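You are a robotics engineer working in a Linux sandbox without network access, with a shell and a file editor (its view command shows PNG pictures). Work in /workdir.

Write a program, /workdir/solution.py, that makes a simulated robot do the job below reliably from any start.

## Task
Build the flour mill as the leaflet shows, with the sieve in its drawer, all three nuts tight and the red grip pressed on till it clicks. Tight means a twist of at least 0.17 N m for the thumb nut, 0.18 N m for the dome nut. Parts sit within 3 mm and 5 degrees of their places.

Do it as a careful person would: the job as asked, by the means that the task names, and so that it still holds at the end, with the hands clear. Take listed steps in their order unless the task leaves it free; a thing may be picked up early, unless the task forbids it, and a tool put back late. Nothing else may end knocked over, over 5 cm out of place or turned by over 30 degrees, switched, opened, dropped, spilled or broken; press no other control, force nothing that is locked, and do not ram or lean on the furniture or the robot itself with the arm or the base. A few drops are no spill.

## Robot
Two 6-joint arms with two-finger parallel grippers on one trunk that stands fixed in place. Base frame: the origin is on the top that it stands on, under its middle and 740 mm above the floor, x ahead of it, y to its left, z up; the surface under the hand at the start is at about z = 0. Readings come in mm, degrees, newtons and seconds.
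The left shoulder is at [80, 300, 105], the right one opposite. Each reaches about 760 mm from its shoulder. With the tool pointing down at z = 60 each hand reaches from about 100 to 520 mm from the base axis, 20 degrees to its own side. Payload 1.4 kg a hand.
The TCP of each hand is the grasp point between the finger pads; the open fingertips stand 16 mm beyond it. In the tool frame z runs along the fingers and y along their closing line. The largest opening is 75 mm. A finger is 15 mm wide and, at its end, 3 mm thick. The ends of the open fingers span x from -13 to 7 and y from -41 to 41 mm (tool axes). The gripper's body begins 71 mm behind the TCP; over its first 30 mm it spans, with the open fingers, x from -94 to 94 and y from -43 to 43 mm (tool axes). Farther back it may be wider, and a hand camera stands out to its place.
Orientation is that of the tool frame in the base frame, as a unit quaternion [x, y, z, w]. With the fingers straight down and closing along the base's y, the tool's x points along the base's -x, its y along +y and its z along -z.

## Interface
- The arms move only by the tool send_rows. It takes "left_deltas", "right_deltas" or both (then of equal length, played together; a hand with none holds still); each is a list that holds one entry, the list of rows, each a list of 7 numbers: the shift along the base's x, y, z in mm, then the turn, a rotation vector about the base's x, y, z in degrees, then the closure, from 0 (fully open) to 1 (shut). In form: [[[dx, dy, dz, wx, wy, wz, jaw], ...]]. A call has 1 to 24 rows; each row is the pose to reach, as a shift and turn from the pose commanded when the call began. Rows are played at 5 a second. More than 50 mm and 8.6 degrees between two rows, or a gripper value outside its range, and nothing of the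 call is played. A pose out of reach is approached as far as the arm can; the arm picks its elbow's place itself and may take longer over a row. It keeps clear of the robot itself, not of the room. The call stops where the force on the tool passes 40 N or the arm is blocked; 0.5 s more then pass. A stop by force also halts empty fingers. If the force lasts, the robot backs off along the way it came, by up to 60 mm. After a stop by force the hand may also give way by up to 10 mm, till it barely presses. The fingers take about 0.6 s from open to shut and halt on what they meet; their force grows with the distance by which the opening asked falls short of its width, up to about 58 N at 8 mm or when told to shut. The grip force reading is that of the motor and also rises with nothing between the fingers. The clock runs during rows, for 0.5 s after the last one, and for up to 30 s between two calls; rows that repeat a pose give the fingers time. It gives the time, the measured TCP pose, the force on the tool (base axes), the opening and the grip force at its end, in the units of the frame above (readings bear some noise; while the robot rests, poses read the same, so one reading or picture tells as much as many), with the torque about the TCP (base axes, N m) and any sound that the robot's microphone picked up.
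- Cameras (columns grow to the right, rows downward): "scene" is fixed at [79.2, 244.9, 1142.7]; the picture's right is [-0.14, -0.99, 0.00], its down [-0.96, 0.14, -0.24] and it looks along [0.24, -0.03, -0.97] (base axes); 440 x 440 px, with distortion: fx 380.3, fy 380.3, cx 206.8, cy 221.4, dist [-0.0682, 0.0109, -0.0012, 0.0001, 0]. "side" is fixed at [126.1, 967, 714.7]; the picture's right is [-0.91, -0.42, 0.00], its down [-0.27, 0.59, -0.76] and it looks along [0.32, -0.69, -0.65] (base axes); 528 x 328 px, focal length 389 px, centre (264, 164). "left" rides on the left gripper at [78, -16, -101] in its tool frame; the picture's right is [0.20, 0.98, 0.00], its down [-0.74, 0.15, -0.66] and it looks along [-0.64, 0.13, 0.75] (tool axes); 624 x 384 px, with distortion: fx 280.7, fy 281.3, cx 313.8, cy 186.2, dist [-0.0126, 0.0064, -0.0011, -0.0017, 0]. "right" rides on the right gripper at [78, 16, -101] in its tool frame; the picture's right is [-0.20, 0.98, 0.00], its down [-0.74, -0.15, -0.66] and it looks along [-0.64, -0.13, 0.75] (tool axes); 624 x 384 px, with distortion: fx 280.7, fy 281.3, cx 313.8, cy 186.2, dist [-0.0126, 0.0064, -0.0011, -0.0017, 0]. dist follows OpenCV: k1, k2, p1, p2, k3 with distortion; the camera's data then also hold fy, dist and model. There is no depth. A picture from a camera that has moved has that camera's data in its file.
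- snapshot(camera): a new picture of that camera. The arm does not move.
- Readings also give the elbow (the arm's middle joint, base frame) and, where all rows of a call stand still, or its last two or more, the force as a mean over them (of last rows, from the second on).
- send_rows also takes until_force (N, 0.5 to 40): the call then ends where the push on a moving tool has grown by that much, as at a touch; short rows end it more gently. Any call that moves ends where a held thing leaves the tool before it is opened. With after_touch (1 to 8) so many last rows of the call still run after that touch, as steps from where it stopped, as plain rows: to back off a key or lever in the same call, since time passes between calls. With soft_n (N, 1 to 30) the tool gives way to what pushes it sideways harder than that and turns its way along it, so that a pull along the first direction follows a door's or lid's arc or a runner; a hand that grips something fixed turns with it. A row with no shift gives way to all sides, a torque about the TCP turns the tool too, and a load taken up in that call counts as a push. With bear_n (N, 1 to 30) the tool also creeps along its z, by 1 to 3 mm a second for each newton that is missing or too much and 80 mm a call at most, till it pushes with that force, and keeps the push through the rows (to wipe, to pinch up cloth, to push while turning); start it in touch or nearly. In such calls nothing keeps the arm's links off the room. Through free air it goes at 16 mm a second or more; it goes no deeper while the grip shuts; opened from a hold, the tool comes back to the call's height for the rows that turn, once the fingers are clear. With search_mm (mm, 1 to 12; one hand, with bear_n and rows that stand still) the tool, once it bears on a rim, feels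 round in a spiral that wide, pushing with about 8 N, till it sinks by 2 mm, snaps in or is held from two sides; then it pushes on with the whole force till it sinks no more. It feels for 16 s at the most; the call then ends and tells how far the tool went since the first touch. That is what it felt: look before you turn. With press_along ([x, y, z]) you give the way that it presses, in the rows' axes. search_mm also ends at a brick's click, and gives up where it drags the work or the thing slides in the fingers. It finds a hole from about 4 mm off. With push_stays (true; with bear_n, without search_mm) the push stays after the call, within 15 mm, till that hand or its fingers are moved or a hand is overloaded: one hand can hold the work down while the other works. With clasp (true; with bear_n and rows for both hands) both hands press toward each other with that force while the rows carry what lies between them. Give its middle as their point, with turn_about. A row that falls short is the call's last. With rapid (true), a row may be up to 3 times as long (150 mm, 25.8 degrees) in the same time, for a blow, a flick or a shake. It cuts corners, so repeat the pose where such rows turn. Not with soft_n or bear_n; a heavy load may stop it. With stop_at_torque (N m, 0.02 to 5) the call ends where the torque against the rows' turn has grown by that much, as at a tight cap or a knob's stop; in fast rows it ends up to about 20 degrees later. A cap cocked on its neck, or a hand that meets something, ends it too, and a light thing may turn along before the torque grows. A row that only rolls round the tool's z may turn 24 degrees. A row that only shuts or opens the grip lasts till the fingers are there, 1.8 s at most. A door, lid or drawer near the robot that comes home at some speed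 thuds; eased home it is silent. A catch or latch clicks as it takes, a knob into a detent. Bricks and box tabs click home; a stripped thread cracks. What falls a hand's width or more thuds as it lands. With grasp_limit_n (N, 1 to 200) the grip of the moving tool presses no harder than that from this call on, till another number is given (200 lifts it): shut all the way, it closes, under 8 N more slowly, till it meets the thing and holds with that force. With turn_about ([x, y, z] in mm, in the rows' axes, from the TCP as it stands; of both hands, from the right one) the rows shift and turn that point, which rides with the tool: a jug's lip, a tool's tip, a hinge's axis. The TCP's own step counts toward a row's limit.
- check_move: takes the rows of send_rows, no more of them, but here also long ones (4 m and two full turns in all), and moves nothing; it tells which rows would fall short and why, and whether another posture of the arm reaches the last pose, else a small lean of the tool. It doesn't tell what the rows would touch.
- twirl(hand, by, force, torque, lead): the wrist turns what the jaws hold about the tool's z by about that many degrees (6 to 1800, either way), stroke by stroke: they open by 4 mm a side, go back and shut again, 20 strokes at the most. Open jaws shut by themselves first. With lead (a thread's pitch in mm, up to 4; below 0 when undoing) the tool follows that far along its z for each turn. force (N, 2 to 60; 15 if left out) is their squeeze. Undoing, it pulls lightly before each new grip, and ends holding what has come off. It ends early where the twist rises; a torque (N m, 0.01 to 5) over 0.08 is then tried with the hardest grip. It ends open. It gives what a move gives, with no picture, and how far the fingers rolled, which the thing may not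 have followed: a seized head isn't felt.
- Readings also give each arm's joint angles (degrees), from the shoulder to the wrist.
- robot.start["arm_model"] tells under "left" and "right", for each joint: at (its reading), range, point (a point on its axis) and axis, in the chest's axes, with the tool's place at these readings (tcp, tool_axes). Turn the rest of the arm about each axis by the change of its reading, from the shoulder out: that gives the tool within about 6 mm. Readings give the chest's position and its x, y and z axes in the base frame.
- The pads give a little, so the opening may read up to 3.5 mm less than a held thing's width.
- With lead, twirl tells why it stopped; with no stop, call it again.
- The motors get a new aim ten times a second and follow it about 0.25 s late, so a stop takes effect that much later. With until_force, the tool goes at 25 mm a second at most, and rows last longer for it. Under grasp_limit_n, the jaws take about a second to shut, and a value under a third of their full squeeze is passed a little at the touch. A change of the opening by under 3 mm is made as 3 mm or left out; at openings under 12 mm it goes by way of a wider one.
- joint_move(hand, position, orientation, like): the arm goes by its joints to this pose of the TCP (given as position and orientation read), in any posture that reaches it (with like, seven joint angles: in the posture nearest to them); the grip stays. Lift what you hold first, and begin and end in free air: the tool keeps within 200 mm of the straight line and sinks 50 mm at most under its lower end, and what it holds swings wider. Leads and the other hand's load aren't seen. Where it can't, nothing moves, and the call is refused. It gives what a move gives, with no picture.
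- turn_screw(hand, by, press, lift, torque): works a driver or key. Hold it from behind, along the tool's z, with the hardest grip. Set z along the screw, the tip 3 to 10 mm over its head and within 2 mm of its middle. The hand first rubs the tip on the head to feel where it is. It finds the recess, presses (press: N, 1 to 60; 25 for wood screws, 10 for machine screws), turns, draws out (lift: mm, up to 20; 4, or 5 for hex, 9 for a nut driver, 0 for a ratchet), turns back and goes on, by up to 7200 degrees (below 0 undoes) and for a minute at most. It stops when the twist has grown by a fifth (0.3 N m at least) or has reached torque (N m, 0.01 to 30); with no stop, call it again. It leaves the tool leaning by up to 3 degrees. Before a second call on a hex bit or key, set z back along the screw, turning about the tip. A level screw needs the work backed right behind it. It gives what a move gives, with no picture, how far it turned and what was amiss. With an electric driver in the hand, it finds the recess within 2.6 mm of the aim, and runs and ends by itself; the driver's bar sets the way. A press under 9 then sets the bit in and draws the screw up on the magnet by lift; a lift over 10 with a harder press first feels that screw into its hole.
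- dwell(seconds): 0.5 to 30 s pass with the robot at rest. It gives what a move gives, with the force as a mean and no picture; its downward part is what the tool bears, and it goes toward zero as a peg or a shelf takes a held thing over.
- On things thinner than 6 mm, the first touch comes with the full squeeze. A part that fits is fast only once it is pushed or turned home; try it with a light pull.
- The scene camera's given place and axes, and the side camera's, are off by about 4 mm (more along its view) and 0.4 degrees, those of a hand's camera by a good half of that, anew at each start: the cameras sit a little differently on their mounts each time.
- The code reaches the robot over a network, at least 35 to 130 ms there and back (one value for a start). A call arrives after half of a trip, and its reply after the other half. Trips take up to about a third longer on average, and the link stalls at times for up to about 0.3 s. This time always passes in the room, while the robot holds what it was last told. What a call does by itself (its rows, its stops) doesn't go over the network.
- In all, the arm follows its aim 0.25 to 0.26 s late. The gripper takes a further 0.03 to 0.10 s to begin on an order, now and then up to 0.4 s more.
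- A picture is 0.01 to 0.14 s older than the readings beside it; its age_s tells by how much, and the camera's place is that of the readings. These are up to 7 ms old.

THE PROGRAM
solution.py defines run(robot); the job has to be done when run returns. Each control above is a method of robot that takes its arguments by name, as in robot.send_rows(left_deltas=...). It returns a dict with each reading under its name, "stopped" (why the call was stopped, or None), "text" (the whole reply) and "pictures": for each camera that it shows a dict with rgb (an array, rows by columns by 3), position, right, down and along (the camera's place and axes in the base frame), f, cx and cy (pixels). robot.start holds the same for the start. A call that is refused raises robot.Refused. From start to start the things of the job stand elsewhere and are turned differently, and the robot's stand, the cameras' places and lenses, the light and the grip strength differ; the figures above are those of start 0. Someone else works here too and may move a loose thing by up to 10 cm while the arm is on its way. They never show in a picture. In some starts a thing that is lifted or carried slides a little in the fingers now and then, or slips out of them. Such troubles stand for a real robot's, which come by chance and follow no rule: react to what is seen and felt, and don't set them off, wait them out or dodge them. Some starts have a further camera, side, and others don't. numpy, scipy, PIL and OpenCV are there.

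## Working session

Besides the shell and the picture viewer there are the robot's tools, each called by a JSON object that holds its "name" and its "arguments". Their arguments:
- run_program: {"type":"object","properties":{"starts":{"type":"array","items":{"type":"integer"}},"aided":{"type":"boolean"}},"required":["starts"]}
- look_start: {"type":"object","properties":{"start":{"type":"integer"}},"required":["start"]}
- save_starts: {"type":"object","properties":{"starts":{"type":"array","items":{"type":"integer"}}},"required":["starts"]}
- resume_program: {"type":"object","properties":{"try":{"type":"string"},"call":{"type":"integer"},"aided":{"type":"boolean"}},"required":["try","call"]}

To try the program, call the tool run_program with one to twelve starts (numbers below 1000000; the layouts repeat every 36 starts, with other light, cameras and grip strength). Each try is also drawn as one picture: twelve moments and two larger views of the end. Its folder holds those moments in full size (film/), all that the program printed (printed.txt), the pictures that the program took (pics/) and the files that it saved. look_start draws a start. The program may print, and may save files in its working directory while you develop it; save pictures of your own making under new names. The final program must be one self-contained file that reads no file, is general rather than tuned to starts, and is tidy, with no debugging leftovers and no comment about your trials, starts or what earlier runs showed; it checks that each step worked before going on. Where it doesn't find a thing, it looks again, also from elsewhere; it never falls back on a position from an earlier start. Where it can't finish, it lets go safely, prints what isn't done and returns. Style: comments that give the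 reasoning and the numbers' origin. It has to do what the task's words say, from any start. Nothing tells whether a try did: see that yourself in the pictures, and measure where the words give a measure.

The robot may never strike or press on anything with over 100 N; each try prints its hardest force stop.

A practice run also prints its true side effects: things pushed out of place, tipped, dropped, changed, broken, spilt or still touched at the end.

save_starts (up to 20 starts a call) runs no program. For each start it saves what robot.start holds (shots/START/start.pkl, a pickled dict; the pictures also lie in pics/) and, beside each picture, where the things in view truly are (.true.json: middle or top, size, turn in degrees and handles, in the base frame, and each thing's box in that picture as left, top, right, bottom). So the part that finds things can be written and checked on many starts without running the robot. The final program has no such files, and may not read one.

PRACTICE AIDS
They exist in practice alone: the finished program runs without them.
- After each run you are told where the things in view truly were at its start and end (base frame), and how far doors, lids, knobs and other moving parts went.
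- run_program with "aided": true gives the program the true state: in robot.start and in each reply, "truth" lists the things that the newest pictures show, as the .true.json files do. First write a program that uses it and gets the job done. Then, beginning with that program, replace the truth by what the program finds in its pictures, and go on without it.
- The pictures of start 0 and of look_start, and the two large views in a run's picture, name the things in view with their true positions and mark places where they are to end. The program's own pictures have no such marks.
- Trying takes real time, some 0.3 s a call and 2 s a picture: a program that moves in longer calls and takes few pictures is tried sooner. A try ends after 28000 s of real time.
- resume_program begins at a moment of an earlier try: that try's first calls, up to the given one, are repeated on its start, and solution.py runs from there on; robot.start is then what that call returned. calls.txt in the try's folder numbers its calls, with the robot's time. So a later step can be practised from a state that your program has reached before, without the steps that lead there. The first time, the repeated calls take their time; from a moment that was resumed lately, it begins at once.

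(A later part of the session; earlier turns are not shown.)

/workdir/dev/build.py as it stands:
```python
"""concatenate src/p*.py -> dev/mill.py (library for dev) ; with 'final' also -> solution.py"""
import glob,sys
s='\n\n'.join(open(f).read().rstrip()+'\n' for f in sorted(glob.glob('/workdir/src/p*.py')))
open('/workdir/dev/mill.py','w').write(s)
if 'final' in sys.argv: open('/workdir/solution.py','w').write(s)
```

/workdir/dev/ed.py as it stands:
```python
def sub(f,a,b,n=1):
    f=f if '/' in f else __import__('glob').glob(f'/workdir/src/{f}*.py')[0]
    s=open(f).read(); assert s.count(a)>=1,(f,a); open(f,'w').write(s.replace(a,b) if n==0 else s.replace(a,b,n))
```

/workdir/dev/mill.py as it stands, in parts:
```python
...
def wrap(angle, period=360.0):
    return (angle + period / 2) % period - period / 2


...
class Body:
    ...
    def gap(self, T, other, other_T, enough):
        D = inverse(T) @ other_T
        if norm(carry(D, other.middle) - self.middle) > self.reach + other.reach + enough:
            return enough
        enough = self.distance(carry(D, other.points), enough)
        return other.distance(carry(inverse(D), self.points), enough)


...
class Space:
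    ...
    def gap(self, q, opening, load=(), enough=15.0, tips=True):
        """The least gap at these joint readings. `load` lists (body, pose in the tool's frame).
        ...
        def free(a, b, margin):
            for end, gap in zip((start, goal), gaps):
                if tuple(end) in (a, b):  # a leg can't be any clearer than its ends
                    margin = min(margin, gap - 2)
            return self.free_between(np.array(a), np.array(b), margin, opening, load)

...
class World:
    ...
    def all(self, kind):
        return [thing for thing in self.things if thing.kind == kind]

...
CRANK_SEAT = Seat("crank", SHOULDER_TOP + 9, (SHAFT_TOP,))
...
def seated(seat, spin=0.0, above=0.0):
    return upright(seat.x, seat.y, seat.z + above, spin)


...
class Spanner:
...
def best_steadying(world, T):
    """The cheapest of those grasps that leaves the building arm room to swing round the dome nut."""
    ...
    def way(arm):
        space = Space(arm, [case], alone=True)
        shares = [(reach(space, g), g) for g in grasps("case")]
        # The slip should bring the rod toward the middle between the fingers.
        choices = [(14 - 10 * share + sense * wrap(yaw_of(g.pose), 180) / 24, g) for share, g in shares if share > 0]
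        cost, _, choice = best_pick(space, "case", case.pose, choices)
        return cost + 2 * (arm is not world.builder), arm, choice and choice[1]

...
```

```bash
cd /workdir; export PYTHONPATH=$PYTHONPATH:/workdir/tmp:/workdir/dev:/workdir/src OMP_NUM_THREADS=1
python - <<'E'
from ed import sub
sub('p55',"""                if all(free(*leg, margin) for leg in legs[:1] + legs[:0:-1]):
""","""                if (all(self.gap(q, opening, load, margin + 1) >= margin for q in way[1:-1])
                        and all(free(*leg, margin) for leg in legs[:1] + legs[:0:-1])):
""")
sub('p87',"""    turns = [(best_steadying(world, case.pose @ seated(CRANK_SEAT, spin))[0], spin)
             for spin in range(0, 360, 10) if abs(wrap(spin, 180)) > 35]
""","""    turns = [(best_steadying(world, case.pose @ seated(CRANK_SEAT, spin))[0] + max(0, 40 - abs(wrap(spin, 180))) / 2, spin)
             for spin in range(0, 360, 10) if abs(wrap(spin, 180)) > 15]
""")
E
python dev/build.py; grep -h "^END" runs/049_start*/log.txt | sed 's/.*t=/t=/'; for s in 19 21 22 23; do grep -h "^--- done" runs/049_start$s/log.txt | sed 's/--- done //; s/|.*//' | tr '\n' ';'; echo; done; grep -n "ROD_X\|ROD_TOP\|CRANK_PIN" src/p20_models.py | head -5; cat dev/h.py | head -70
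```

```text
t=1549 cpu 272 real 1550
t=1134 cpu 263 real 1060
t=1493 cpu 239 real 1455
t=1983 cpu 269 real 2020
t=1781 cpu 258 real 1805
t=1674 cpu 418 real 1807
finding the parts t=45 cpu 48 ;the sieve t=122 cpu 7 ;the drawer t=254 cpu 36 ;the shaft t=289 cpu 5 ;the cone t=338 cpu 8 ;the ring t=390 cpu 8 ;the hopper t=482 cpu 11 ;the pillar t=522 cpu 7 ;the pillar t=559 cpu 5 ;the bridge t=608 cpu 6 ;the thumb nut t=642 cpu 5 ;tightening the thumb nut t=753 cpu 6 ;the thumb nut t=884 cpu 51 ;tightening the thumb nut t=1019 cpu 6 ;the bush t=1066 cpu 9 ;the spacer t=1105 cpu 6 ;the crank t=1151 cpu 11 ;the dome nut t=1201 cpu 8 ;tightening the dome nut t=1435 cpu 14 ;pointing the crank t=1474 cpu 6 ;the grip t=1527 cpu 5 ;pointing the crank again t=1543 cpu 4 ;
finding the parts t=45 cpu 50 ;the sieve t=146 cpu 15 ;the drawer t=345 cpu 41 ;the shaft t=380 cpu 5 ;the cone t=432 cpu 9 ;the ring t=487 cpu 10 ;the hopper t=557 cpu 7 ;the pillar t=610 cpu 9 ;the pillar t=648 cpu 5 ;the bridge t=694 cpu 6 ;the thumb nut t=730 cpu 6 ;tightening the thumb nut t=847 cpu 6 ;the thumb nut t=886 cpu 4 ;tightening the thumb nut t=1024 cpu 5 ;the bush t=1074 cpu 8 ;the spacer t=1109 cpu 6 ;the crank t=1161 cpu 15 ;the dome nut t=1195 cpu 6 ;tightening the dome nut t=1357 cpu 10 ;pointing the crank t=1382 cpu 4 ;the grip t=1474 cpu 8 ;pointing the crank again t=1485 cpu 3 ;
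finding the parts t=45 cpu 49 ;the sieve t=115 cpu 6 ;the drawer t=270 cpu 29 ;the shaft t=309 cpu 5 ;the cone t=363 cpu 7 ;the ring t=429 cpu 9 ;the hopper t=480 cpu 6 ;the pillar t=536 cpu 8 ;the pillar t=574 cpu 5 ;the bridge t=666 cpu 15 ;the thumb nut t=699 cpu 4 ;tightening the thumb nut t=820 cpu 7 ;the thumb nut t=921 cpu 17 ;tightening the thumb nut t=1047 cpu 5 ;the bush t=1098 cpu 6 ;the spacer t=1200 cpu 10 ;the crank t=1297 cpu 25 ;the dome nut t=1336 cpu 4 ;tightening the dome nut t=1881 cpu 39 ;pointing the crank t=1899 cpu 3 ;the grip t=1958 cpu 5 ;pointing the crank again t=1974 cpu 3 ;
finding the parts t=45 cpu 47 ;the sieve t=114 cpu 5 ;the drawer t=264 cpu 25 ;the shaft t=304 cpu 6 ;the cone t=356 cpu 10 ;the ring t=424 cpu 22 ;the hopper t=479 cpu 6 ;the pillar t=537 cpu 9 ;the pillar t=577 cpu 5 ;the bridge t=717 cpu 23 ;the thumb nut t=753 cpu 4 ;tightening the thumb nut t=875 cpu 7 ;the thumb nut t=957 cpu 9 ;tightening the thumb nut t=1080 cpu 5 ;the bush t=1134 cpu 7 ;the spacer t=1180 cpu 6 ;the crank t=1237 cpu 16 ;the dome nut t=1271 cpu 5 ;tightening the dome nut t=1687 cpu 27 ;pointing the crank t=1704 cpu 3 ;the grip t=1758 cpu 6 ;pointing the crank again t=1775 cpu 4 ;
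6:ROD_X, ROD_TOP = 56.0, 170.0  # the case's two rods stand on its x axis; the drawer opens to -y
9:CRANK_PIN_X, CRANK_PIN_TOP = 85.0, 23.0  # from the crank's hub
42:        pin(3, DECK, ROD_TOP, ROD_X), pin(3, DECK, ROD_TOP, -ROD_X)],
63:    "bridge": [box(-68, 68, -15, 15, 0, 10, "green"), circle(8.5, 10.01), circle(3.4, 10.01, ROD_X),
64:               circle(3.4, 10.01, -ROD_X)],
"""dev harness: logging, overlays, truth, checkpoints"""
import resource,sys,os,time,pickle,json,traceback,glob
sys.path.insert(0,'/workdir/dev')
import mill; from mill import *
from k import watchdog
np.set_printoptions(precision=1,suppress=True,linewidth=170)
KIND={'mill case':'case','flour drawer':'drawer','flour sieve':'sieve','mill shaft':'shaft','grinding cone':'cone','grinding ring':'ring','mill hopper':'hopper','bridge bar':'bridge','bearing bush':'bush','copper spacer':'spacer','crank grip':'grip'}
LOG=[None]; N=[0]; T0=time.time()
def log(*a):
    if LOG[0] is None: LOG[0]=open('log.txt','w')
    print(*a,file=LOG[0],flush=True)
def tpose(t):
    k=KIND.get(t['name'],t['name']); T=upright(t['centre'][0],t['centre'][1],t['foot_top_z'][0],t['yaw'])
    if k=='drawer': T=T@pose((0,20,0))
    if k=='crank': T=T@pose((-42,0,0))
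    return k,T
def from_truth(w,things,grip=None,sig=2.0):
    seen={}
    for t in things:
        k,T=tpose(t)
        if k not in SHAPES: continue
        th=w.all(k)[seen.get(k,0)]; seen[k]=seen.get(k,0)+1; th.put(None,T,lying(k,sig,2)); th.known=True
    s=w.the('shaft').place; ps=sorted((p.place for p in w.all('pillar')),key=lambda p:norm(p-s))
    r=w.the('rack'); r.put(None,upright(ps[0][0],ps[0][1],0,bearing(s-ps[1])-90),lying('rack',sig,2)); r.known=True
    if grip: g=w.the('grip'); g.put(None,upright(*grip),lying('grip',4,0)); g.known=True
def overlay(w,pic,eye,res,z=2):
    im=cv2.resize(pic.rgb[:,:,::-1],None,fx=z,fy=z,interpolation=cv2.INTER_CUBIC)
    for t,ok in res.items():
        if ok is None: continue
        s=Sight(pic,eye,t.solids,t.pose,w.hiders(t))
        for u in s.pixels(s.points): cv2.circle(im,tuple(np.round((u+.5)*z-.5).astype(int)),0 if ok else 1,(255,255,0) if ok else (255,0,255),-1)
    return im[::-1,::-1].copy()
class Tap:
    """wraps robot: numbers and logs calls"""
    def __init__(s,robot): s.robot=robot; s.start=robot.start; s.Refused=robot.Refused; s.last=robot.start
    def __getattr__(s,name):
        def f(**k):
            N[0]+=1; t0=time.time()
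            try: r=getattr(s.robot,name)(**k)
            except s.Refused as e: log(N[0],name,'REFUSED',e); raise
            if 'truth' in r: s.truth=r['truth']
            if name=='snapshot':
                c=k['camera']; os.makedirs('raw',exist_ok=True); pickle.dump({a:b for a,b in r['pictures'][c].items() if a!='rgb'},open(f'raw/{N[0]:04d}_{c}.pkl','wb')); cv2.imwrite(f'raw/{N[0]:04d}_{c}.png',r['pictures'][c]['rgb'][:,:,::-1],[cv2.IMWRITE_PNG_COMPRESSION,1])
            if name=='send_rows':
                h=[x for x in k if x.endswith('_deltas')][0]; rows=k[h][0]; h=h[:-7]
                odd=[l for l in r['text'].split('\n') if not l.startswith(('left_','right_','time','chest','left joints','right joints','truth'))]
                log(N[0],f"t={r['time']:.1f} r{time.time()-t0:.1f}",h[0],len(rows),'d',np.array(rows[-1][:6]),'j%.2f'%rows[-1][6],{a:b for a,b in k.items() if not a.endswith('_deltas')} or '','got',np.array(r[h+'_position'])-s.last[h+'_position'],turn_vector(read_pose(r,h)[:3,:3]@read_pose(s.last,h)[:3,:3].T),'z',r[h+'_position'][2],'w',r[h+'_gripper_width'],r[h+'_grasp_force'],'F',np.array(r.get(h+'_mean force',r[h+'_wrist_force'])),'M',r[h+'_ft_torque'],odd or '',r['stopped'] or '')
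            elif name!='snapshot': log(N[0],name,{a:b for a,b in k.items() if not a.endswith('_deltas')},[l for l in r['text'].split('\n') if not l.startswith(('left_','right_','time','chest','left joints','right joints','truth'))])
            if 'time' in r: s.last=r
            return r
        return f
FITS=[]
def log_fit(self,picture,eye,thing,found,wide):
    link=self.belief.link(thing,eye)
    with open('fits.pkl','ab') as f: pickle.dump(dict(n=N[0],lens=(picture.focal,picture.centre,picture.dist),table=picture.table,eye=eye.pose,kind=thing.kind,T=thing.pose,cov=link@self.belief.cov@link.T,nudge=found.nudge,edge=found.edge,fill=found.fill,good=found.good,wide=wide,others=[(t.kind,t.pose) for t in self.things if t.known and t is not thing],hands=[(a.width,a.pose) for a in self.arms.values()]),f)
    FITS.append(f"{thing.kind}{' WIDE' if wide else ''}{'' if found.good else ' BAD'} n{found.count} e{found.edge:.2f} f{-1 if found.fill is None else found.fill:.2f} s{found.surprise:.0f} d{norm(found.nudge[:3]):.1f}")
World.log_fit=log_fit
_look=World.look; _snap=World.snapshot
def snap(self,arm=None): self.lastpic=_snap(self,arm); return self.lastpic
def look(self,arm,*wanted,**k):
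    FITS.clear(); t=time.time(); res=_look(self,arm,*wanted,**k)
    log(N[0],'look',f'{time.time()-t:.1f}s',' | '.join(FITS))
    if SAVE[0]: os.makedirs('ov',exist_ok=True); cv2.imwrite(f'ov/{N[0]:04d}.jpg',overlay(self,self.lastpic,arm.eye.pose,self.seen),[1,88])
    return res
SAVE=[True]
World.look=look; World.snapshot=snap
def checkpoint(obj,w,name):
    r,p=w.robot,getattr(w,'lastpic',None); w.robot=None; w.lastpic=None
    pickle.dump((N[0],obj),open(f'ck_{name}.pkl','wb')); w.robot=r; log('== checkpoint',name,'call',N[0],f'real {time.time()-T0:.0f}s',resource.getrusage(0).ru_maxrss//1024,'MB')
def restore(path,robot):
```

```bash
cd /workdir; free -m; cat /sys/fs/cgroup/memory.max 2>/dev/null; for s in 19 20 21 22 23 24; do grep -h "== checkpoint" runs/049_start$s/log.txt | tail -1; done; ps aux --sort=-rss | head -5 | cut -c1-150; df -h /workdir | tail -1
```

```text
               total        used        free      shared  buff/cache   available
Mem:            3984         379        3463          13         390        3605
Swap:              0           0           0
== checkpoint 22 call 945 real 1548s 377 MB
== checkpoint 16 call 651 real 1007s 390 MB
== checkpoint 22 call 890 real 1451s 364 MB
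== checkpoint 22 call 1235 real 2016s 368 MB
== checkpoint 22 call 1077 real 1802s 368 MB
== checkpoint 22 call 999 real 1805s 377 MB
USER       PID %CPU %MEM    VSZ   RSS TTY      STAT START   TIME COMMAND
root         1  0.5  0.3  67488 15420 ?        S<Ll Dec26   5:43 /process_api --firecracker-init --addr 0.0.0.0:2024 --max-ws-buffer-size 32768 --bloc
agent    24451  0.0  0.1   7112  4216 ?        R    16:39   0:00 ps aux --sort=-rss
agent      446  0.0  0.0   6120  3640 ?        Ss   Dec26   0:02 bash /dev/fd/3
/dev/vda        252G  7.1G   75G   9% /
```

{"name": "run_program", "arguments": {"starts": [25,26,27,28,29,30,31], "aided": true}}

```text
start 25: the program ran to its end; ended at 287 s after 168 calls; force stops 0; side effects: ml drawer is still touched; picture: runs/050_start25/film.png
truly, at the start (base frame, mm): mill case middle [431.0, 51.0, 85.0], turned -93.0 degrees; flour drawer middle [263.0, 228.0, 24.0], turned -80.0 degrees; flour sieve middle [431.0, 212.0, 10.0], turned 101.0 degrees; mill shaft middle [476.0, -137.0, 72.0], turned -91.0 degrees; grinding cone middle [215.0, -219.0, 13.0], turned -1.0 degrees; grinding ring middle [361.0, -230.0, 14.0], turned -24.0 degrees; mill hopper middle [511.0, -268.0, 23.0], turned 120.0 degrees; pillar middle [364.0, -134.0, 41.0], turned -91.0 degrees; pillar middle [420.0, -135.0, 41.0], turned -91.0 degrees; bridge bar middle [254.0, 352.0, 5.0], turned 16.0 degrees; bearing bush middle [327.0, -301.0, 9.0], turned -82.0 degrees; copper spacer middle [199.0, -3.0, 5.0], turned -48.0 degrees; crank middle [434.0, 368.0, 12.0], turned 4.0 degrees; thumb nut middle [238.0, 80.0, 6.0], turned -135.0 degrees; thumb nut middle [263.0, -186.0, 6.0], turned 89.0 degrees; dome nut middle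 [291.0, -125.0, 12.0], turned -90.0 degrees
truly, at the end (base frame, mm): mill case middle [431.0, 51.0, 85.0], turned -93.0 degrees; flour drawer middle [251.0, 226.0, 24.0], turned -78.0 degrees; flour sieve middle [264.0, 225.0, 33.0], turned 102.0 degrees; mill shaft middle [476.0, -137.0, 72.0], turned -91.0 degrees; grinding cone middle [215.0, -219.0, 13.0], turned -1.0 degrees; grinding ring middle [361.0, -230.0, 14.0], turned -24.0 degrees; mill hopper middle [511.0, -268.0, 23.0], turned 120.0 degrees; pillar middle [364.0, -134.0, 41.0], turned -91.0 degrees; pillar middle [420.0, -135.0, 41.0], turned -91.0 degrees; bridge bar middle [254.0, 352.0, 5.0], turned 16.0 degrees; bearing bush middle [327.0, -301.0, 9.0], turned -82.0 degrees; copper spacer middle [199.0, -3.0, 5.0], turned -48.0 degrees; crank middle [434.0, 368.0, 12.0], turned 4.0 degrees; thumb nut middle [238.0, 80.0, 6.0], turned -135.0 degrees; thumb nut middle [263.0, -186.0, 6.0], turned 89.0 degrees; dome nut middle [291.0, -125.0, 12.0], turned -90.0 degrees
Trying again: the sieve is not down.
Trying again: the sieve is not between the fingers.
Trying again: the sieve is not between the fingers.
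Trying again: the sieve is not between the fingers.
Trying again: the sieve is not between the fingers.
Trying again: the sieve is not between the fingers.
Trying again: the sieve is not between the fingers.
Trying again: the sieve is not between the fingers.

start 26: the program ran to its end; ended at 295 s after 122 calls; force stops 0; side effects: ml sieve is still touched; picture: runs/050_start26/film.png
truly, at the start (base frame, mm): mill case middle [397.0, 329.0, 85.0], turned -92.0 degrees; flour drawer middle [162.0, 494.0, 24.0], turned 153.0 degrees; flour sieve middle [423.0, 493.0, 10.0], turned 166.0 degrees; mill shaft middle [464.0, 202.0, 72.0], turned -79.0 degrees; grinding cone middle [98.0, 150.0, 13.0], turned 30.0 degrees; grinding ring middle [338.0, 87.0, 14.0], turned -98.0 degrees; mill hopper middle [460.0, 44.0, 23.0], turned -148.0 degrees; pillar middle [354.0, 182.0, 41.0], turned -79.0 degrees; pillar middle [409.0, 192.0, 41.0], turned -79.0 degrees; bridge bar middle [266.0, 655.0, 5.0], turned -153.0 degrees; bearing bush middle [187.0, 278.0, 9.0], turned 35.0 degrees; copper spacer middle [240.0, 303.0, 5.0], turned -161.0 degrees; crank middle [459.0, 641.0, 12.0], turned 20.0 degrees; thumb nut middle [194.0, 200.0, 6.0], turned 54.0 degrees; thumb nut middle [307.0, 473.0, 6.0], turned 168.0 degrees; dome nut middle [196.0, 361.0, 12.0], turned -10.0 degrees
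truly, at the end (base frame, mm): mill case middle [397.0, 329.0, 85.0], turned -92.0 degrees; flour drawer middle [162.0, 494.0, 24.0], turned 153.0 degrees; flour sieve middle [156.0, 478.0, 74.0], turned -27.0 degrees; mill shaft middle [464.0, 202.0, 72.0], turned -79.0 degrees; grinding cone middle [98.0, 150.0, 13.0], turned 30.0 degrees; grinding ring middle [338.0, 87.0, 14.0], turned -98.0 degrees; mill hopper middle [460.0, 44.0, 23.0], turned -148.0 degrees; pillar middle [354.0, 182.0, 41.0], turned -79.0 degrees; pillar middle [409.0, 192.0, 41.0], turned -79.0 degrees; bridge bar middle [266.0, 655.0, 5.0], turned -153.0 degrees; bearing bush middle [187.0, 278.0, 9.0], turned 35.0 degrees; copper spacer middle [240.0, 303.0, 5.0], turned -161.0 degrees; crank middle [459.0, 641.0, 12.0], turned 20.0 degrees; thumb nut middle [194.0, 200.0, 6.0], turned 54.0 degrees; thumb nut middle [307.0, 473.0, 6.0], turned 168.0 degrees; dome nut middle [196.0, 361.0, 12.0], turned -10.0 degrees
Trying again: the drawer is not where it was.
Trying again: the drawer is not where it was.
Trying again: the drawer is not where it was.
Trying again: the drawer is not where it was.
Trying again: the drawer is not where it was.
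Trying again: the drawer is not where it was.
Trying again: the drawer is not where it was.
Trying again: the drawer is not where it was.

start 27: the program ran to its end; ended at 1449 s after 852 calls; force stops 0; side effects: none; picture: runs/050_start27/film.png
truly, at the start (base frame, mm): mill case middle [401.0, 47.0, 85.0], turned -102.0 degrees; flour drawer middle [225.0, 188.0, 24.0], turned -90.0 degrees; flour sieve middle [428.0, 198.0, 10.0], turned -90.0 degrees; mill shaft middle [455.0, -111.0, 72.0], turned -90.0 degrees; grinding cone middle [268.0, -256.0, 13.0], turned 8.0 degrees; grinding ring middle [263.0, -44.0, 14.0], turned -1.0 degrees; mill hopper middle [454.0, -211.0, 23.0], turned -97.0 degrees; pillar middle [343.0, -112.0, 41.0], turned -90.0 degrees; pillar middle [399.0, -111.0, 41.0], turned -90.0 degrees; bridge bar middle [307.0, 323.0, 5.0], turned 156.0 degrees; bearing bush middle [264.0, 51.0, 9.0], turned -170.0 degrees; copper spacer middle [233.0, -116.0, 5.0], turned -146.0 degrees; crank middle [498.0, 319.0, 12.0], turned 9.0 degrees; thumb nut middle [153.0, 35.0, 6.0], turned 13.0 degrees; thumb nut middle [140.0, -187.0, 6.0], turned 66.0 degrees; dome nut middle [331.0, -195.0, 12.0], turned -151.0 degrees
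truly, at the end (base frame, mm): mill case middle [375.0, 41.0, 85.0], turned -174.0 degrees; flour drawer middle [374.0, 61.0, 36.0], turned -174.0 degrees; flour sieve middle [376.0, 50.0, 46.0], turned -174.0 degrees; mill shaft middle [374.0, 41.0, 133.0], turned 113.0 degrees; grinding cone middle [374.0, 41.0, 100.0], turned -160.0 degrees; grinding ring middle [375.0, 41.0, 88.0], turned -26.0 degrees; mill hopper middle [375.0, 41.0, 117.0], turned -72.0 degrees; pillar middle [319.0, 35.0, 110.0], turned -54.0 degrees; pillar middle [430.0, 46.0, 110.0], turned -120.0 degrees; bridge bar middle [375.0, 41.0, 151.0], turned -174.0 degrees; bearing bush middle [374.0, 41.0, 156.0], turned 141.0 degrees; copper spacer middle [373.0, 41.0, 172.0], turned 79.0 degrees; crank middle [331.0, 38.0, 188.0], turned -175.0 degrees; thumb nut middle [319.0, 35.0, 162.0], turned 10.0 degrees; thumb nut middle [430.0, 47.0, 162.0], turned 81.0 degrees; dome nut middle [373.0, 41.0, 200.0], turned 29.0 degrees

start 28: the program ran to its end; ended at 1510 s after 897 calls; force stops 0; side effects: none; picture: runs/050_start28/film.png
truly, at the start (base frame, mm): mill case middle [372.0, 26.0, 85.0], turned -89.0 degrees; flour drawer middle [259.0, 237.0, 24.0], turned -91.0 degrees; flour sieve middle [625.0, 291.0, 10.0], turned 26.0 degrees; mill shaft middle [432.0, -112.0, 72.0], turned -97.0 degrees; grinding cone middle [49.0, -80.0, 13.0], turned -62.0 degrees; grinding ring middle [95.0, 35.0, 14.0], turned 99.0 degrees; mill hopper middle [478.0, -210.0, 23.0], turned -90.0 degrees; pillar middle [321.0, -99.0, 41.0], turned -97.0 degrees; pillar middle [377.0, -105.0, 41.0], turned -97.0 degrees; bridge bar middle [204.0, 357.0, 5.0], turned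 5.0 degrees; bearing bush middle [218.0, -34.0, 9.0], turned 148.0 degrees; copper spacer middle [586.0, -288.0, 5.0], turned -12.0 degrees; crank middle [416.0, 266.0, 12.0], turned -71.0 degrees; thumb nut middle [104.0, -74.0, 6.0], turned 13.0 degrees; thumb nut middle [393.0, 170.0, 6.0], turned 78.0 degrees; dome nut middle [339.0, -221.0, 12.0], turned 78.0 degrees
truly, at the end (base frame, mm): mill case middle [372.0, 26.0, 85.0], turned -89.0 degrees; flour drawer middle [352.0, 25.0, 36.0], turned -89.0 degrees; flour sieve middle [363.0, 26.0, 46.0], turned -89.0 degrees; mill shaft middle [373.0, 25.0, 133.0], turned -146.0 degrees; grinding cone middle [372.0, 26.0, 100.0], turned 105.0 degrees; grinding ring middle [372.0, 26.0, 88.0], turned -125.0 degrees; mill hopper middle [372.0, 27.0, 117.0], turned -60.0 degrees; pillar middle [373.0, -30.0, 110.0], turned -74.0 degrees; pillar middle [371.0, 82.0, 110.0], turned -134.0 degrees; bridge bar middle [372.0, 26.0, 151.0], turned -88.0 degrees; bearing bush middle [373.0, 25.0, 156.0], turned 138.0 degrees; copper spacer middle [373.0, 25.0, 172.0], turned -27.0 degrees; crank middle [375.0, -18.0, 188.0], turned -87.0 degrees; thumb nut middle [371.0, 82.0, 162.0], turned 57.0 degrees; thumb nut middle [373.0, -30.0, 162.0], turned 19.0 degrees; dome nut middle [373.0, 24.0, 200.0], turned -39.0 degrees
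Trying again: the drawer is not where it was.

start 29: the program ran to its end; ended at 1434 s after 872 calls; force stops 0; side effects: none; picture: runs/050_start29/film.png
truly, at the start (base frame, mm): mill case middle [413.0, 59.0, 85.0], turned 73.0 degrees; flour drawer middle [276.0, 237.0, 24.0], turned -90.0 degrees; flour sieve middle [535.0, 324.0, 10.0], turned 162.0 degrees; mill shaft middle [418.0, -138.0, 72.0], turned -97.0 degrees; grinding cone middle [158.0, 65.0, 13.0], turned 138.0 degrees; grinding ring middle [359.0, -282.0, 14.0], turned 80.0 degrees; mill hopper middle [530.0, -271.0, 23.0], turned 136.0 degrees; pillar middle [307.0, -125.0, 41.0], turned -97.0 degrees; pillar middle [363.0, -132.0, 41.0], turned -97.0 degrees; bridge bar middle [355.0, 359.0, 5.0], turned 2.0 degrees; bearing bush middle [286.0, 67.0, 9.0], turned 17.0 degrees; copper spacer middle [215.0, -232.0, 5.0], turned 132.0 degrees; crank middle [243.0, 134.0, 12.0], turned 173.0 degrees; thumb nut middle [267.0, -235.0, 6.0], turned 119.0 degrees; thumb nut middle [130.0, -151.0, 6.0], turned 129.0 degrees; dome nut middle [480.0, -107.0, 12.0], turned 67.0 degrees
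truly, at the end (base frame, mm): mill case middle [410.0, 42.0, 85.0], turned -171.0 degrees; flour drawer middle [408.0, 62.0, 36.0], turned -171.0 degrees; flour sieve middle [410.0, 51.0, 46.0], turned 9.0 degrees; mill shaft middle [409.0, 41.0, 133.0], turned 160.0 degrees; grinding cone middle [409.0, 41.0, 100.0], turned -4.0 degrees; grinding ring middle [410.0, 41.0, 88.0], turned 165.0 degrees; mill hopper middle [409.0, 41.0, 117.0], turned -173.0 degrees; pillar middle [354.0, 33.0, 110.0], turned -66.0 degrees; pillar middle [465.0, 51.0, 110.0], turned -96.0 degrees; bridge bar middle [410.0, 42.0, 151.0], turned 9.0 degrees; bearing bush middle [409.0, 41.0, 156.0], turned 24.0 degrees; copper spacer middle [408.0, 41.0, 172.0], turned 66.0 degrees; crank middle [368.0, 33.0, 188.0], turned -170.0 degrees; thumb nut middle [465.0, 51.0, 162.0], turned 129.0 degrees; thumb nut middle [355.0, 33.0, 162.0], turned 155.0 degrees; dome nut middle [408.0, 41.0, 200.0], turned -97.0 degrees
Trying again: the cone is not where it was.

start 30: the program ran to its end; ended at 1868 s after 1094 calls; force stops 0; side effects: none; picture: runs/050_start30/film.png
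truly, at the start (base frame, mm): mill case middle [391.0, 66.0, 85.0], turned 0.0 degrees; flour drawer middle [186.0, 96.0, 24.0], turned -73.0 degrees; flour sieve middle [450.0, 242.0, 10.0], turned 12.0 degrees; mill shaft middle [473.0, -91.0, 72.0], turned -97.0 degrees; grinding cone middle [489.0, -280.0, 13.0], turned 84.0 degrees; grinding ring middle [258.0, -67.0, 14.0], turned -40.0 degrees; mill hopper middle [468.0, -185.0, 23.0], turned -91.0 degrees; pillar middle [361.0, -78.0, 41.0], turned -97.0 degrees; pillar middle [417.0, -85.0, 41.0], turned -97.0 degrees; bridge bar middle [279.0, 297.0, 5.0], turned -73.0 degrees; bearing bush middle [178.0, -153.0, 9.0], turned -63.0 degrees; copper spacer middle [228.0, -189.0, 5.0], turned -78.0 degrees; crank middle [628.0, 330.0, 12.0], turned 31.0 degrees; thumb nut middle [384.0, -208.0, 6.0], turned 85.0 degrees; thumb nut middle [305.0, -160.0, 6.0], turned 103.0 degrees; dome nut middle [358.0, -272.0, 12.0], turned 51.0 degrees
truly, at the end (base frame, mm): mill case middle [395.0, 83.0, 85.0], turned -66.0 degrees; flour drawer middle [377.0, 74.0, 36.0], turned -66.0 degrees; flour sieve middle [387.0, 79.0, 46.0], turned -66.0 degrees; mill shaft middle [395.0, 83.0, 133.0], turned 123.0 degrees; grinding cone middle [395.0, 83.0, 100.0], turned -10.0 degrees; grinding ring middle [395.0, 84.0, 88.0], turned 26.0 degrees; mill hopper middle [395.0, 85.0, 117.0], turned 8.0 degrees; pillar middle [417.0, 32.0, 110.0], turned -50.0 degrees; pillar middle [373.0, 134.0, 110.0], turned -97.0 degrees; bridge bar middle [395.0, 83.0, 151.0], turned -66.0 degrees; bearing bush middle [394.0, 83.0, 156.0], turned -22.0 degrees; copper spacer middle [395.0, 82.0, 172.0], turned 176.0 degrees; crank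 middle [412.0, 44.0, 188.0], turned -65.0 degrees; thumb nut middle [372.0, 135.0, 162.0], turned 65.0 degrees; thumb nut middle [417.0, 32.0, 162.0], turned 94.0 degrees; dome nut middle [395.0, 82.0, 200.0], turned -100.0 degrees
Trying again: the case is not between the fingers.
Trying again: the case is not where it was.
Trying again: the hopper has shifted too far in the fingers.
Trying again: the spacer is not where it was.
Trying again: the spacer does not go on.
Trying again: the spacer does not go on.
Trying again: the spacer does not go on.
Trying again: the spacer does not go on.

start 31: the program ran to its end; ended at 1430 s after 898 calls; force stops 0; side effects: none; picture: runs/050_start31/film.png
truly, at the start (base frame, mm): mill case middle [408.0, 274.0, 85.0], turned 94.0 degrees; flour drawer middle [189.0, 144.0, 24.0], turned -26.0 degrees; flour sieve middle [489.0, 436.0, 10.0], turned 57.0 degrees; mill shaft middle [474.0, 23.0, 72.0], turned -100.0 degrees; grinding cone middle [146.0, -182.0, 13.0], turned 1.0 degrees; grinding ring middle [281.0, -99.0, 14.0], turned 86.0 degrees; mill hopper middle [397.0, -109.0, 23.0], turned 49.0 degrees; pillar middle [364.0, 43.0, 41.0], turned -100.0 degrees; pillar middle [419.0, 33.0, 41.0], turned -100.0 degrees; bridge bar middle [268.0, 412.0, 5.0], turned -3.0 degrees; bearing bush middle [285.0, -17.0, 9.0], turned 167.0 degrees; copper spacer middle [64.0, 100.0, 5.0], turned 96.0 degrees; crank middle [251.0, 316.0, 12.0], turned 90.0 degrees; thumb nut middle [192.0, -95.0, 6.0], turned -21.0 degrees; thumb nut middle [199.0, -6.0, 6.0], turned 155.0 degrees; dome nut middle [228.0, -208.0, 12.0], turned 32.0 degrees
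truly, at the end (base frame, mm): mill case middle [396.0, 285.0, 85.0], turned -41.0 degrees; flour drawer middle [384.0, 268.0, 36.0], turned -41.0 degrees; flour sieve middle [391.0, 276.0, 46.0], turned -41.0 degrees; mill shaft middle [396.0, 283.0, 133.0], turned 116.0 degrees; grinding cone middle [397.0, 284.0, 100.0], turned -63.0 degrees; grinding ring middle [396.0, 285.0, 88.0], turned -165.0 degrees; mill hopper middle [396.0, 284.0, 117.0], turned 99.0 degrees; pillar middle [439.0, 248.0, 110.0], turned -85.0 degrees; pillar middle [353.0, 321.0, 110.0], turned -59.0 degrees; bridge bar middle [396.0, 284.0, 151.0], turned -41.0 degrees; bearing bush middle [396.0, 283.0, 156.0], turned -146.0 degrees; copper spacer middle [397.0, 282.0, 172.0], turned -17.0 degrees; crank middle [427.0, 255.0, 188.0], turned -42.0 degrees; thumb nut middle [354.0, 321.0, 162.0], turned 27.0 degrees; thumb nut middle [439.0, 248.0, 162.0], turned -161.0 degrees; dome nut middle [397.0, 282.0, 200.0], turned -139.0 degrees
Trying again: the case is not where it was.
```

```bash
cd /workdir; sort -k2 -n tmp/mem.txt | tail -2; awk '{print $4}' tmp/mem.txt | sort -n | tail -1; grep -E "TROUBLE|^    in|GAVE|CRASH|BUILT|^END|leant" runs/050_start{25,26,30}/log.txt | cut -c1-260 | sed 's#runs/050_##; s#/log.txt##'; grep -c leant runs/050_start*/log.txt
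```

```text
16:46:24 2553 1431 5.39
16:46:09 2554 1430 5.77
12.00
start25:  * TROUBLE the sieve is not down
start25:    in fit_part | truth: 
start25:  * TROUBLE the sieve is not between the fingers
start25:    in fit_part bring fetch pick take_hold shut_on | truth: sieve at [276.0, 223.0, 34.0] y100.0 t31
start25:  * TROUBLE the sieve is not between the fingers
start25:    in fit_part bring fetch pick take_hold shut_on | truth: sieve at [276.0, 223.0, 34.0] y100.0 t31
start25:  * TROUBLE the sieve is not between the fingers
start25:    in fit_part bring fetch pick take_hold shut_on | truth: sieve at [272.0, 225.0, 34.0] y101.0 t30
start25:  * TROUBLE the sieve is not between the fingers
start25:    in fit_part bring fetch pick take_hold shut_on | truth: sieve at [272.0, 225.0, 34.0] y101.0 t30
start25:  * TROUBLE the sieve is not between the fingers
start25:    in fit_part bring fetch pick take_hold shut_on | truth: sieve at [273.0, 225.0, 34.0] y101.0 t30
start25:  * TROUBLE the sieve is not between the fingers
start25:    in fit_part bring fetch pick take_hold shut_on | truth: sieve at [268.0, 225.0, 33.0] y101.0 t30
start25:  * TROUBLE the sieve is not between the fingers
start25:    in fit_part bring fetch pick take_hold shut_on | truth: sieve at [268.0, 225.0, 33.0] y101.0 t30
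start25:GAVE UP the sieve is not between the fingers in insist fit_part bring fetch pick take_hold shut_on
start25:END  t=287 cpu 100 real 382
start26:  * TROUBLE the drawer is not where it was
start26:    in fit_part bring lower | truth: drawer at [162.0, 494.0, 24.0] y153.0 t0
start26:  * TROUBLE the drawer is not where it was
start26:    in fit_part bring lower | truth: drawer at [162.0, 494.0, 24.0] y153.0 t0
start26:  * TROUBLE the drawer is not where it was
start26:    in fit_part bring lower | truth: drawer at [162.0, 494.0, 24.0] y153.0 t0
start26:  * TROUBLE the drawer is not where it was
start26:    in fit_part bring lower | truth: drawer at [162.0, 494.0, 24.0] y153.0 t0
start26:  * TROUBLE the drawer is not where it was
start26:    in fit_part bring lower | truth: drawer at [162.0, 494.0, 24.0] y153.0 t0
start26:  * TROUBLE the drawer is not where it was
start26:    in fit_part bring lower | truth: drawer at [162.0, 494.0, 24.0] y153.0 t0
start26:  * TROUBLE the drawer is not where it was
start26:    in fit_part bring lower | truth: drawer at [162.0, 494.0, 24.0] y153.0 t0
start26:  * TROUBLE the drawer is not where it was
start26:    in fit_part bring lower | truth: drawer at [162.0, 494.0, 24.0] y153.0 t0
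start26:GAVE UP the drawer is not where it was in insist fit_part bring lower
start26:END  t=294 cpu 115 real 430
start30:  * TROUBLE the case is not between the fingers
start30:    in fit_drawer make_site shift_case shut_on | truth: case at [396.0, 76.0, 85.0] y-50.0 t0
start30:  * TROUBLE the case is not where it was
start30:    in fit_drawer make_site shift_case | truth: case at [395.0, 83.0, 85.0] y-66.0 t0
start30:  * TROUBLE the hopper has shifted too far in the fingers
start30:    in fit_part bring | truth: 
start30:  * TROUBLE the spacer is not where it was
start30:    in fit_part bring fetch pick take_hold reach_for | truth: spacer at [286.0, -241.0, 5.0] y-97.0 t0
start30:  * TROUBLE the spacer does not go on
start30:    in fit_part bring lower | truth: 
start30:  * TROUBLE the spacer does not go on
start30:    in fit_part bring lower | truth: 
start30:  * TROUBLE the spacer does not go on
start30:    in fit_part bring lower | truth: 
start30:  * TROUBLE the spacer does not go on
start30:    in fit_part bring lower | truth: 
start30:BUILT
start30:END drawer rel(1,-0,12) y0 t0; sieve rel(0,-9,36) y0 t0; shaft rel(0,0,65) y-171 t1; cone rel(0,0,87) y56 t1; ring rel(-1,0,74) y92 t0; hopper rel(-2,1,94) y74 t0; pillar rel(56,-1,74) y16 t0; pillar rel(-56,1,74) y-31 t0; bridge rel(0
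runs/050_start25/log.txt:0
runs/050_start26/log.txt:0
runs/050_start27/log.txt:0
runs/050_start28/log.txt:0
runs/050_start29/log.txt:0
runs/050_start30/log.txt:0
runs/050_start31/log.txt:0
```

```bash
cd /workdir; python3 dev/short.py runs/050_start25/log.txt | awk '/=== 1 /,0' | head -90 | cut -c1-220
```

```text
=== 1 the sieve
 * way sieve 5.2 left 15 [(5.0)]
22 l1 d 0,0,0 got 0.4,0.1,0.2 z238 w18.3 F0,1,0  
23 l20 d 267,-316,-154 r50/51 got 266,-316,-152 z86 w18.3 F-1,1,0  
24 L crank n247 e.74 f.73 s1 d2.0 | sieve WIDE n266 e.76 f.45 s0 d2.5
25 l5 d -3.7,-0.5,-38 r2/2 got -2.7,-0.5,-37 z48 w18.3 F1,-1,0 until_force:14 
26 L crank n273 e.76 f.72 s1 d1.2 | sieve n353 e.57 f.32 s8 d0.5
27 l3 d 1.3,0.2,-19 got 0.8,-0.3,-19 z30 w18.3 F-2,1,1 until_force:14 
28 L crank n283 e.74 f.74 s1 d0.6 | sieve n432 e.51 f.31 s1 d0.5
29 l2 d 0.2,-0.1,-5.5 got 1.3,0.3,-5.6 z24 w18.3 F0,0,1  
30 l1 d 0,0,0 got 0.2,-0.1,-0.5 z23 w2.1c F2,0,1  
31 L sieve WIDE n391 e.60 f.28 s6 d3.4
32 l4 d 1.1,0.4,32 got -1.8,0.8,25 z48 w2.1c F0,1,-2  
33 L sieve n393 e.61 f.30 s5 d1.3
34 l2 d -1.7,0.7,7.8 got -2,0.7,8.7 z57 w2.1c F-1,0,-2  
35 L sieve n393 e.59 f.25 s2 d1.0
36 l17 d -156,16,24 r2/2 got -155,15,28 z85 w2.1c F1,0,0  
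37 L drawer n53 e.72 f.32 s0 d0.4 | bridge n274 e.68 f.62 s3 d1.5 | crank n45 e.90 f.58 s0 d0.2 | sieve n390 e.55 f.30 s1 d0.5
38 l2 d 1.3,-0.6,-5.4 got 1.1,-0.3,-5.2 z80 w2.1c F0,-1,1  
39 l2 d 0.4,0,-5.2 got 0.5,0.1,-4.2 z76 w2.1c F0,1,0  
40 L drawer n114 e.58 f.29 s1 d0.5 | bridge n284 e.69 f.63 s2 d1.0 | crank n48 e.91 f.60 s0 d0.1 | sieve n391 e.58 f.29 s0 d0.4
41 l2 d -0.2,-0.4,-3.6 got 0,-0.4,-4.2 z72 w2.1c F0,0,0  
 * aligned [-0 -0 1.8 0.1 -0.1 -0]
42 l11 d 0,0,-14 got 1.8,-0.6,-8.2 z64 w2.1c F0,0,4  
 * sank to [-1.1 -2 -5.9 -0.6 0.2 -0.1]
43 l2 d 0,0,-1.9 got 0.2,0,-1.2 z62 w2.3c F0,1,5  
44 L drawer n176 e.50 f.58 s6 d1.1 | bridge n308 e.74 f.63 s2 d0.9 | crank n35 e.91 f.61 s0 d0.2 | sieve WIDE n371 e.51 f.29 s9 d5.8
 * end [-1.3 1.5 5.6 -0.1 1.8 0.1]
45 l3 d 0.6,0,6.1 got 0,-0.2,0.3 z63 w2.3c F0,1,2  
46 l1 d 0,0,0 got 0,0.2,-0.1 z63 w10.3 F0,0,1  
47 l2 d 0,0,10 got -0.8,0.4,8.7 z71 w10.3 F0,0,-1  
48 L drawer n511 e.55 f.37 s4 d0.5 | bridge n294 e.71 f.66 s5 d0.7 | crank n23 e.86 f.57 s1 d0.4 | sieve WIDE n366 e.52 f.22 s18 d5.5
49 l3 d -0.7,0.5,23 got -0.7,-0.1,24 z95 w10.3 F0,-1,0  
 * seated True [-4.5 2 8.6 -0.4 19.5 -0.1]
 * TROUBLE the sieve is not down
 in fit_part | truth:
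50 l2 d -0.9,-0.2,-1.2 got 0.1,-0.5,0 z95 w10.3 F1,-1,1  
51 l1 d 0,0,0 got 0,0.1,0 z95 w22.3 F0,0,0  
52 l5 d 0.4,-0.4,45 got -0.6,0,44 z139 w22.3 F0,0,0  
 * way sieve 5.1 left 15 [(4.3)]
53 l1 d 0,0,0 got 0,0,0 z139 w18.3 F0,0,0  
54 l9 d 12,-74,-11 r18/18 got 13,-73,-11 z128 w18.3 F-2,1,-1  
55 L drawer n337 e.60 f.43 s3 d1.2 | case n950 e.73 f.55 s2 d1.1 | sieve WIDE n300 e.60 f.53 s8 d6.6
56 l6 d 0.7,0.2,-44 got 0.7,-0.6,-42 z86 w18.3 F0,0,0 until_force:14 
57 L drawer n540 e.59 f.49 s2 d0.7 | sieve WIDE n334 e.56 f.64 s1 d1.4
58 l5 d -1.3,9.7,-2.1 r14/13 got -0.8,9.6,-3.1 z83 w18.3 F0,0,0 until_force:14 
59 L drawer n504 e.62 f.58 s6 d2.0 | sieve n372 e.53 f.17 s4 d0.6
60 l2 d -0.5,-0.3,-3.2 got -1,-0.6,-4 z79 w18.3 F0,-1,-1  
61 l2 d 0.7,0.5,0.7 got 0,0.9,-0.2 z79 w18.3 F-1,0,-1  
62 l2 d 0.7,-0.4,0.9 got 0.6,-0.3,1 z80 w18.3 F-1,0,-1  
63 l1 d 0,0,0 got 0.1,-1.1,0.3 z80 w0.0c F0,0,0  
64 l1 d 0,0,0 got -0.1,0.4,0.2 z80 w18.1 F-1,0,-1  
 * TROUBLE the sieve is not between the fingers
 in fit_part bring fetch pick take_hold shut_on | truth: sieve at [276.0, 223.0, 34.0] y100.0 t31
65 l2 d -1,0.1,-0.6 got 0.1,0.1,-0.1 z80 w18.1 F1,0,0  
66 l1 d 0,0,0 got -0.1,0.4,0.1 z80 w30.0 F-1,0,0  
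67 l5 d 0.4,0.5,45 got -0.1,0.3,44 z124 w30.0 F0,0,0  
 * way sieve 7.0 left 30 [(3.8)]
68 l1 d 0,0,0 got -0.5,-0.4,0.5 z124 w18.1 F0,0,-1  
69 l9 d -1.2,0.2,9.8 r15/15 got -0.3,0.8,12 z136 w18.1 F1,1,0  
70 L drawer n299 e.59 f.39 s2 d0.8 | case n743 e.71 f.49 s2 d0.4 | sieve n303 e.56 f.20 s3 d0.6
71 l5 d -0.9,-0.1,-38 got -1.4,-0.3,-38 z98 w18.1 F1,1,0 until_force:14 
72 L drawer n493 e.53 f.53 s1 d0.3 | sieve BAD n358 e.57 f.07 s3 d0.3
73 l3 d 0,0,-19 got 0.1,0.4,-18 z79 w18.1 F0,0,1 until_force:14 
74 L drawer n549 e.55 f.57 s1 d0.2 | sieve BAD n366 e.54 f.01 s5 d0.4
75 l2 d 0,-1.1,-3.9 got 0.7,-1.1,-4.5 z75 w18.1 F0,1,0  
76 l1 d 0,0,0 got 0,0.2,-0.1 z75 w0.0c F0,0,0  
77 l1 d 0,0,0 got 0.1,0.1,0 z75 w18.1 F0,0,1  
 * TROUBLE the sieve is not between the fingers
 in fit_part bring fetch pick take_hold shut_on | truth: sieve at [276.0, 223.0, 34.0] y100.0 t31
78 l2 d 0.3,1,0.8 got 0.3,0.8,0.2 z75 w18.1 F0,-1,-1  
79 l1 d 0,0,0 got 0,-0.2,0 z75 w30.0 F0,0,0  
80 l5 d 0.6,0.6,45 got 0.1,-0.4,44 z119 w30.0 F-1,0,-2  
 * way sieve 7.8 left 15 [(3.4)]
81 l1 d 0,0,0 got 0.3,0.4,0.2 z119 w18.1 F-1,0,0  
82 l18 d 49,41,3.1 r92/91 got 48,40,3.7 z123 w18.1 F0,0,1  
83 L drawer n400 e.66 f.15 s4 d1.7 | bridge n52 e.92 f.48 s0 d0.3 | sieve WIDE n296 e.64 f.32 s5 d2.3
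84 l5 d 2.5,1.3,-38 r3/3 got 3.3,2.2,-36 z87 w18.1 F0,-1,2 until_force:14 
85 L drawer n405 e.60 f.20 s0 d0.2 | sieve n363 e.65 f.39 s3 d0.7
86 l3 d 0,-0.1,-19 got 0.2,-0.1,-20 z67 w18.1 F0,0,0 until_force:14 
87 L drawer n429 e.62 f.23 s1 d0.2 | sieve n397 e.62 f.39 s2 d0.6
88 l2 d 0.2,-1.5,-3.8 got 0.6,-0.7,-3.2 z64 w18.1 F0,0,0  
89 l2 d -0.5,0,-1.1 got -0.4,1.2,-1.5 z62 w18.1 F-2,0,0  
90 l2 d -0.1,-1.2,0.4 got -0.3,-2,-0.6 z62 w18.1 F0,1,0  
91 l2 d 0.2,0.5,0.8 got 0,0.9,0.3 z62 w18.1 F-1,-1,0  
92 l2 d 0.2,-0.1,0.6 got -0.3,-0.9,-0.2 z62 w18.1 F0,0,0  
93 l2 d 0.4,0.5,0.7 got 0.1,0.2,0.8 z62 w18.1 F-1,0,-1  
94 l1 d 0,0,0 got 1.1,0,-0.2 z62 w4.0c F0,0,0  
95 l1 d 0,0,0 got -0.1,0.1,0.5 z63 w18.1 F-2,0,0  
 * TROUBLE the sieve is not between the fingers
```

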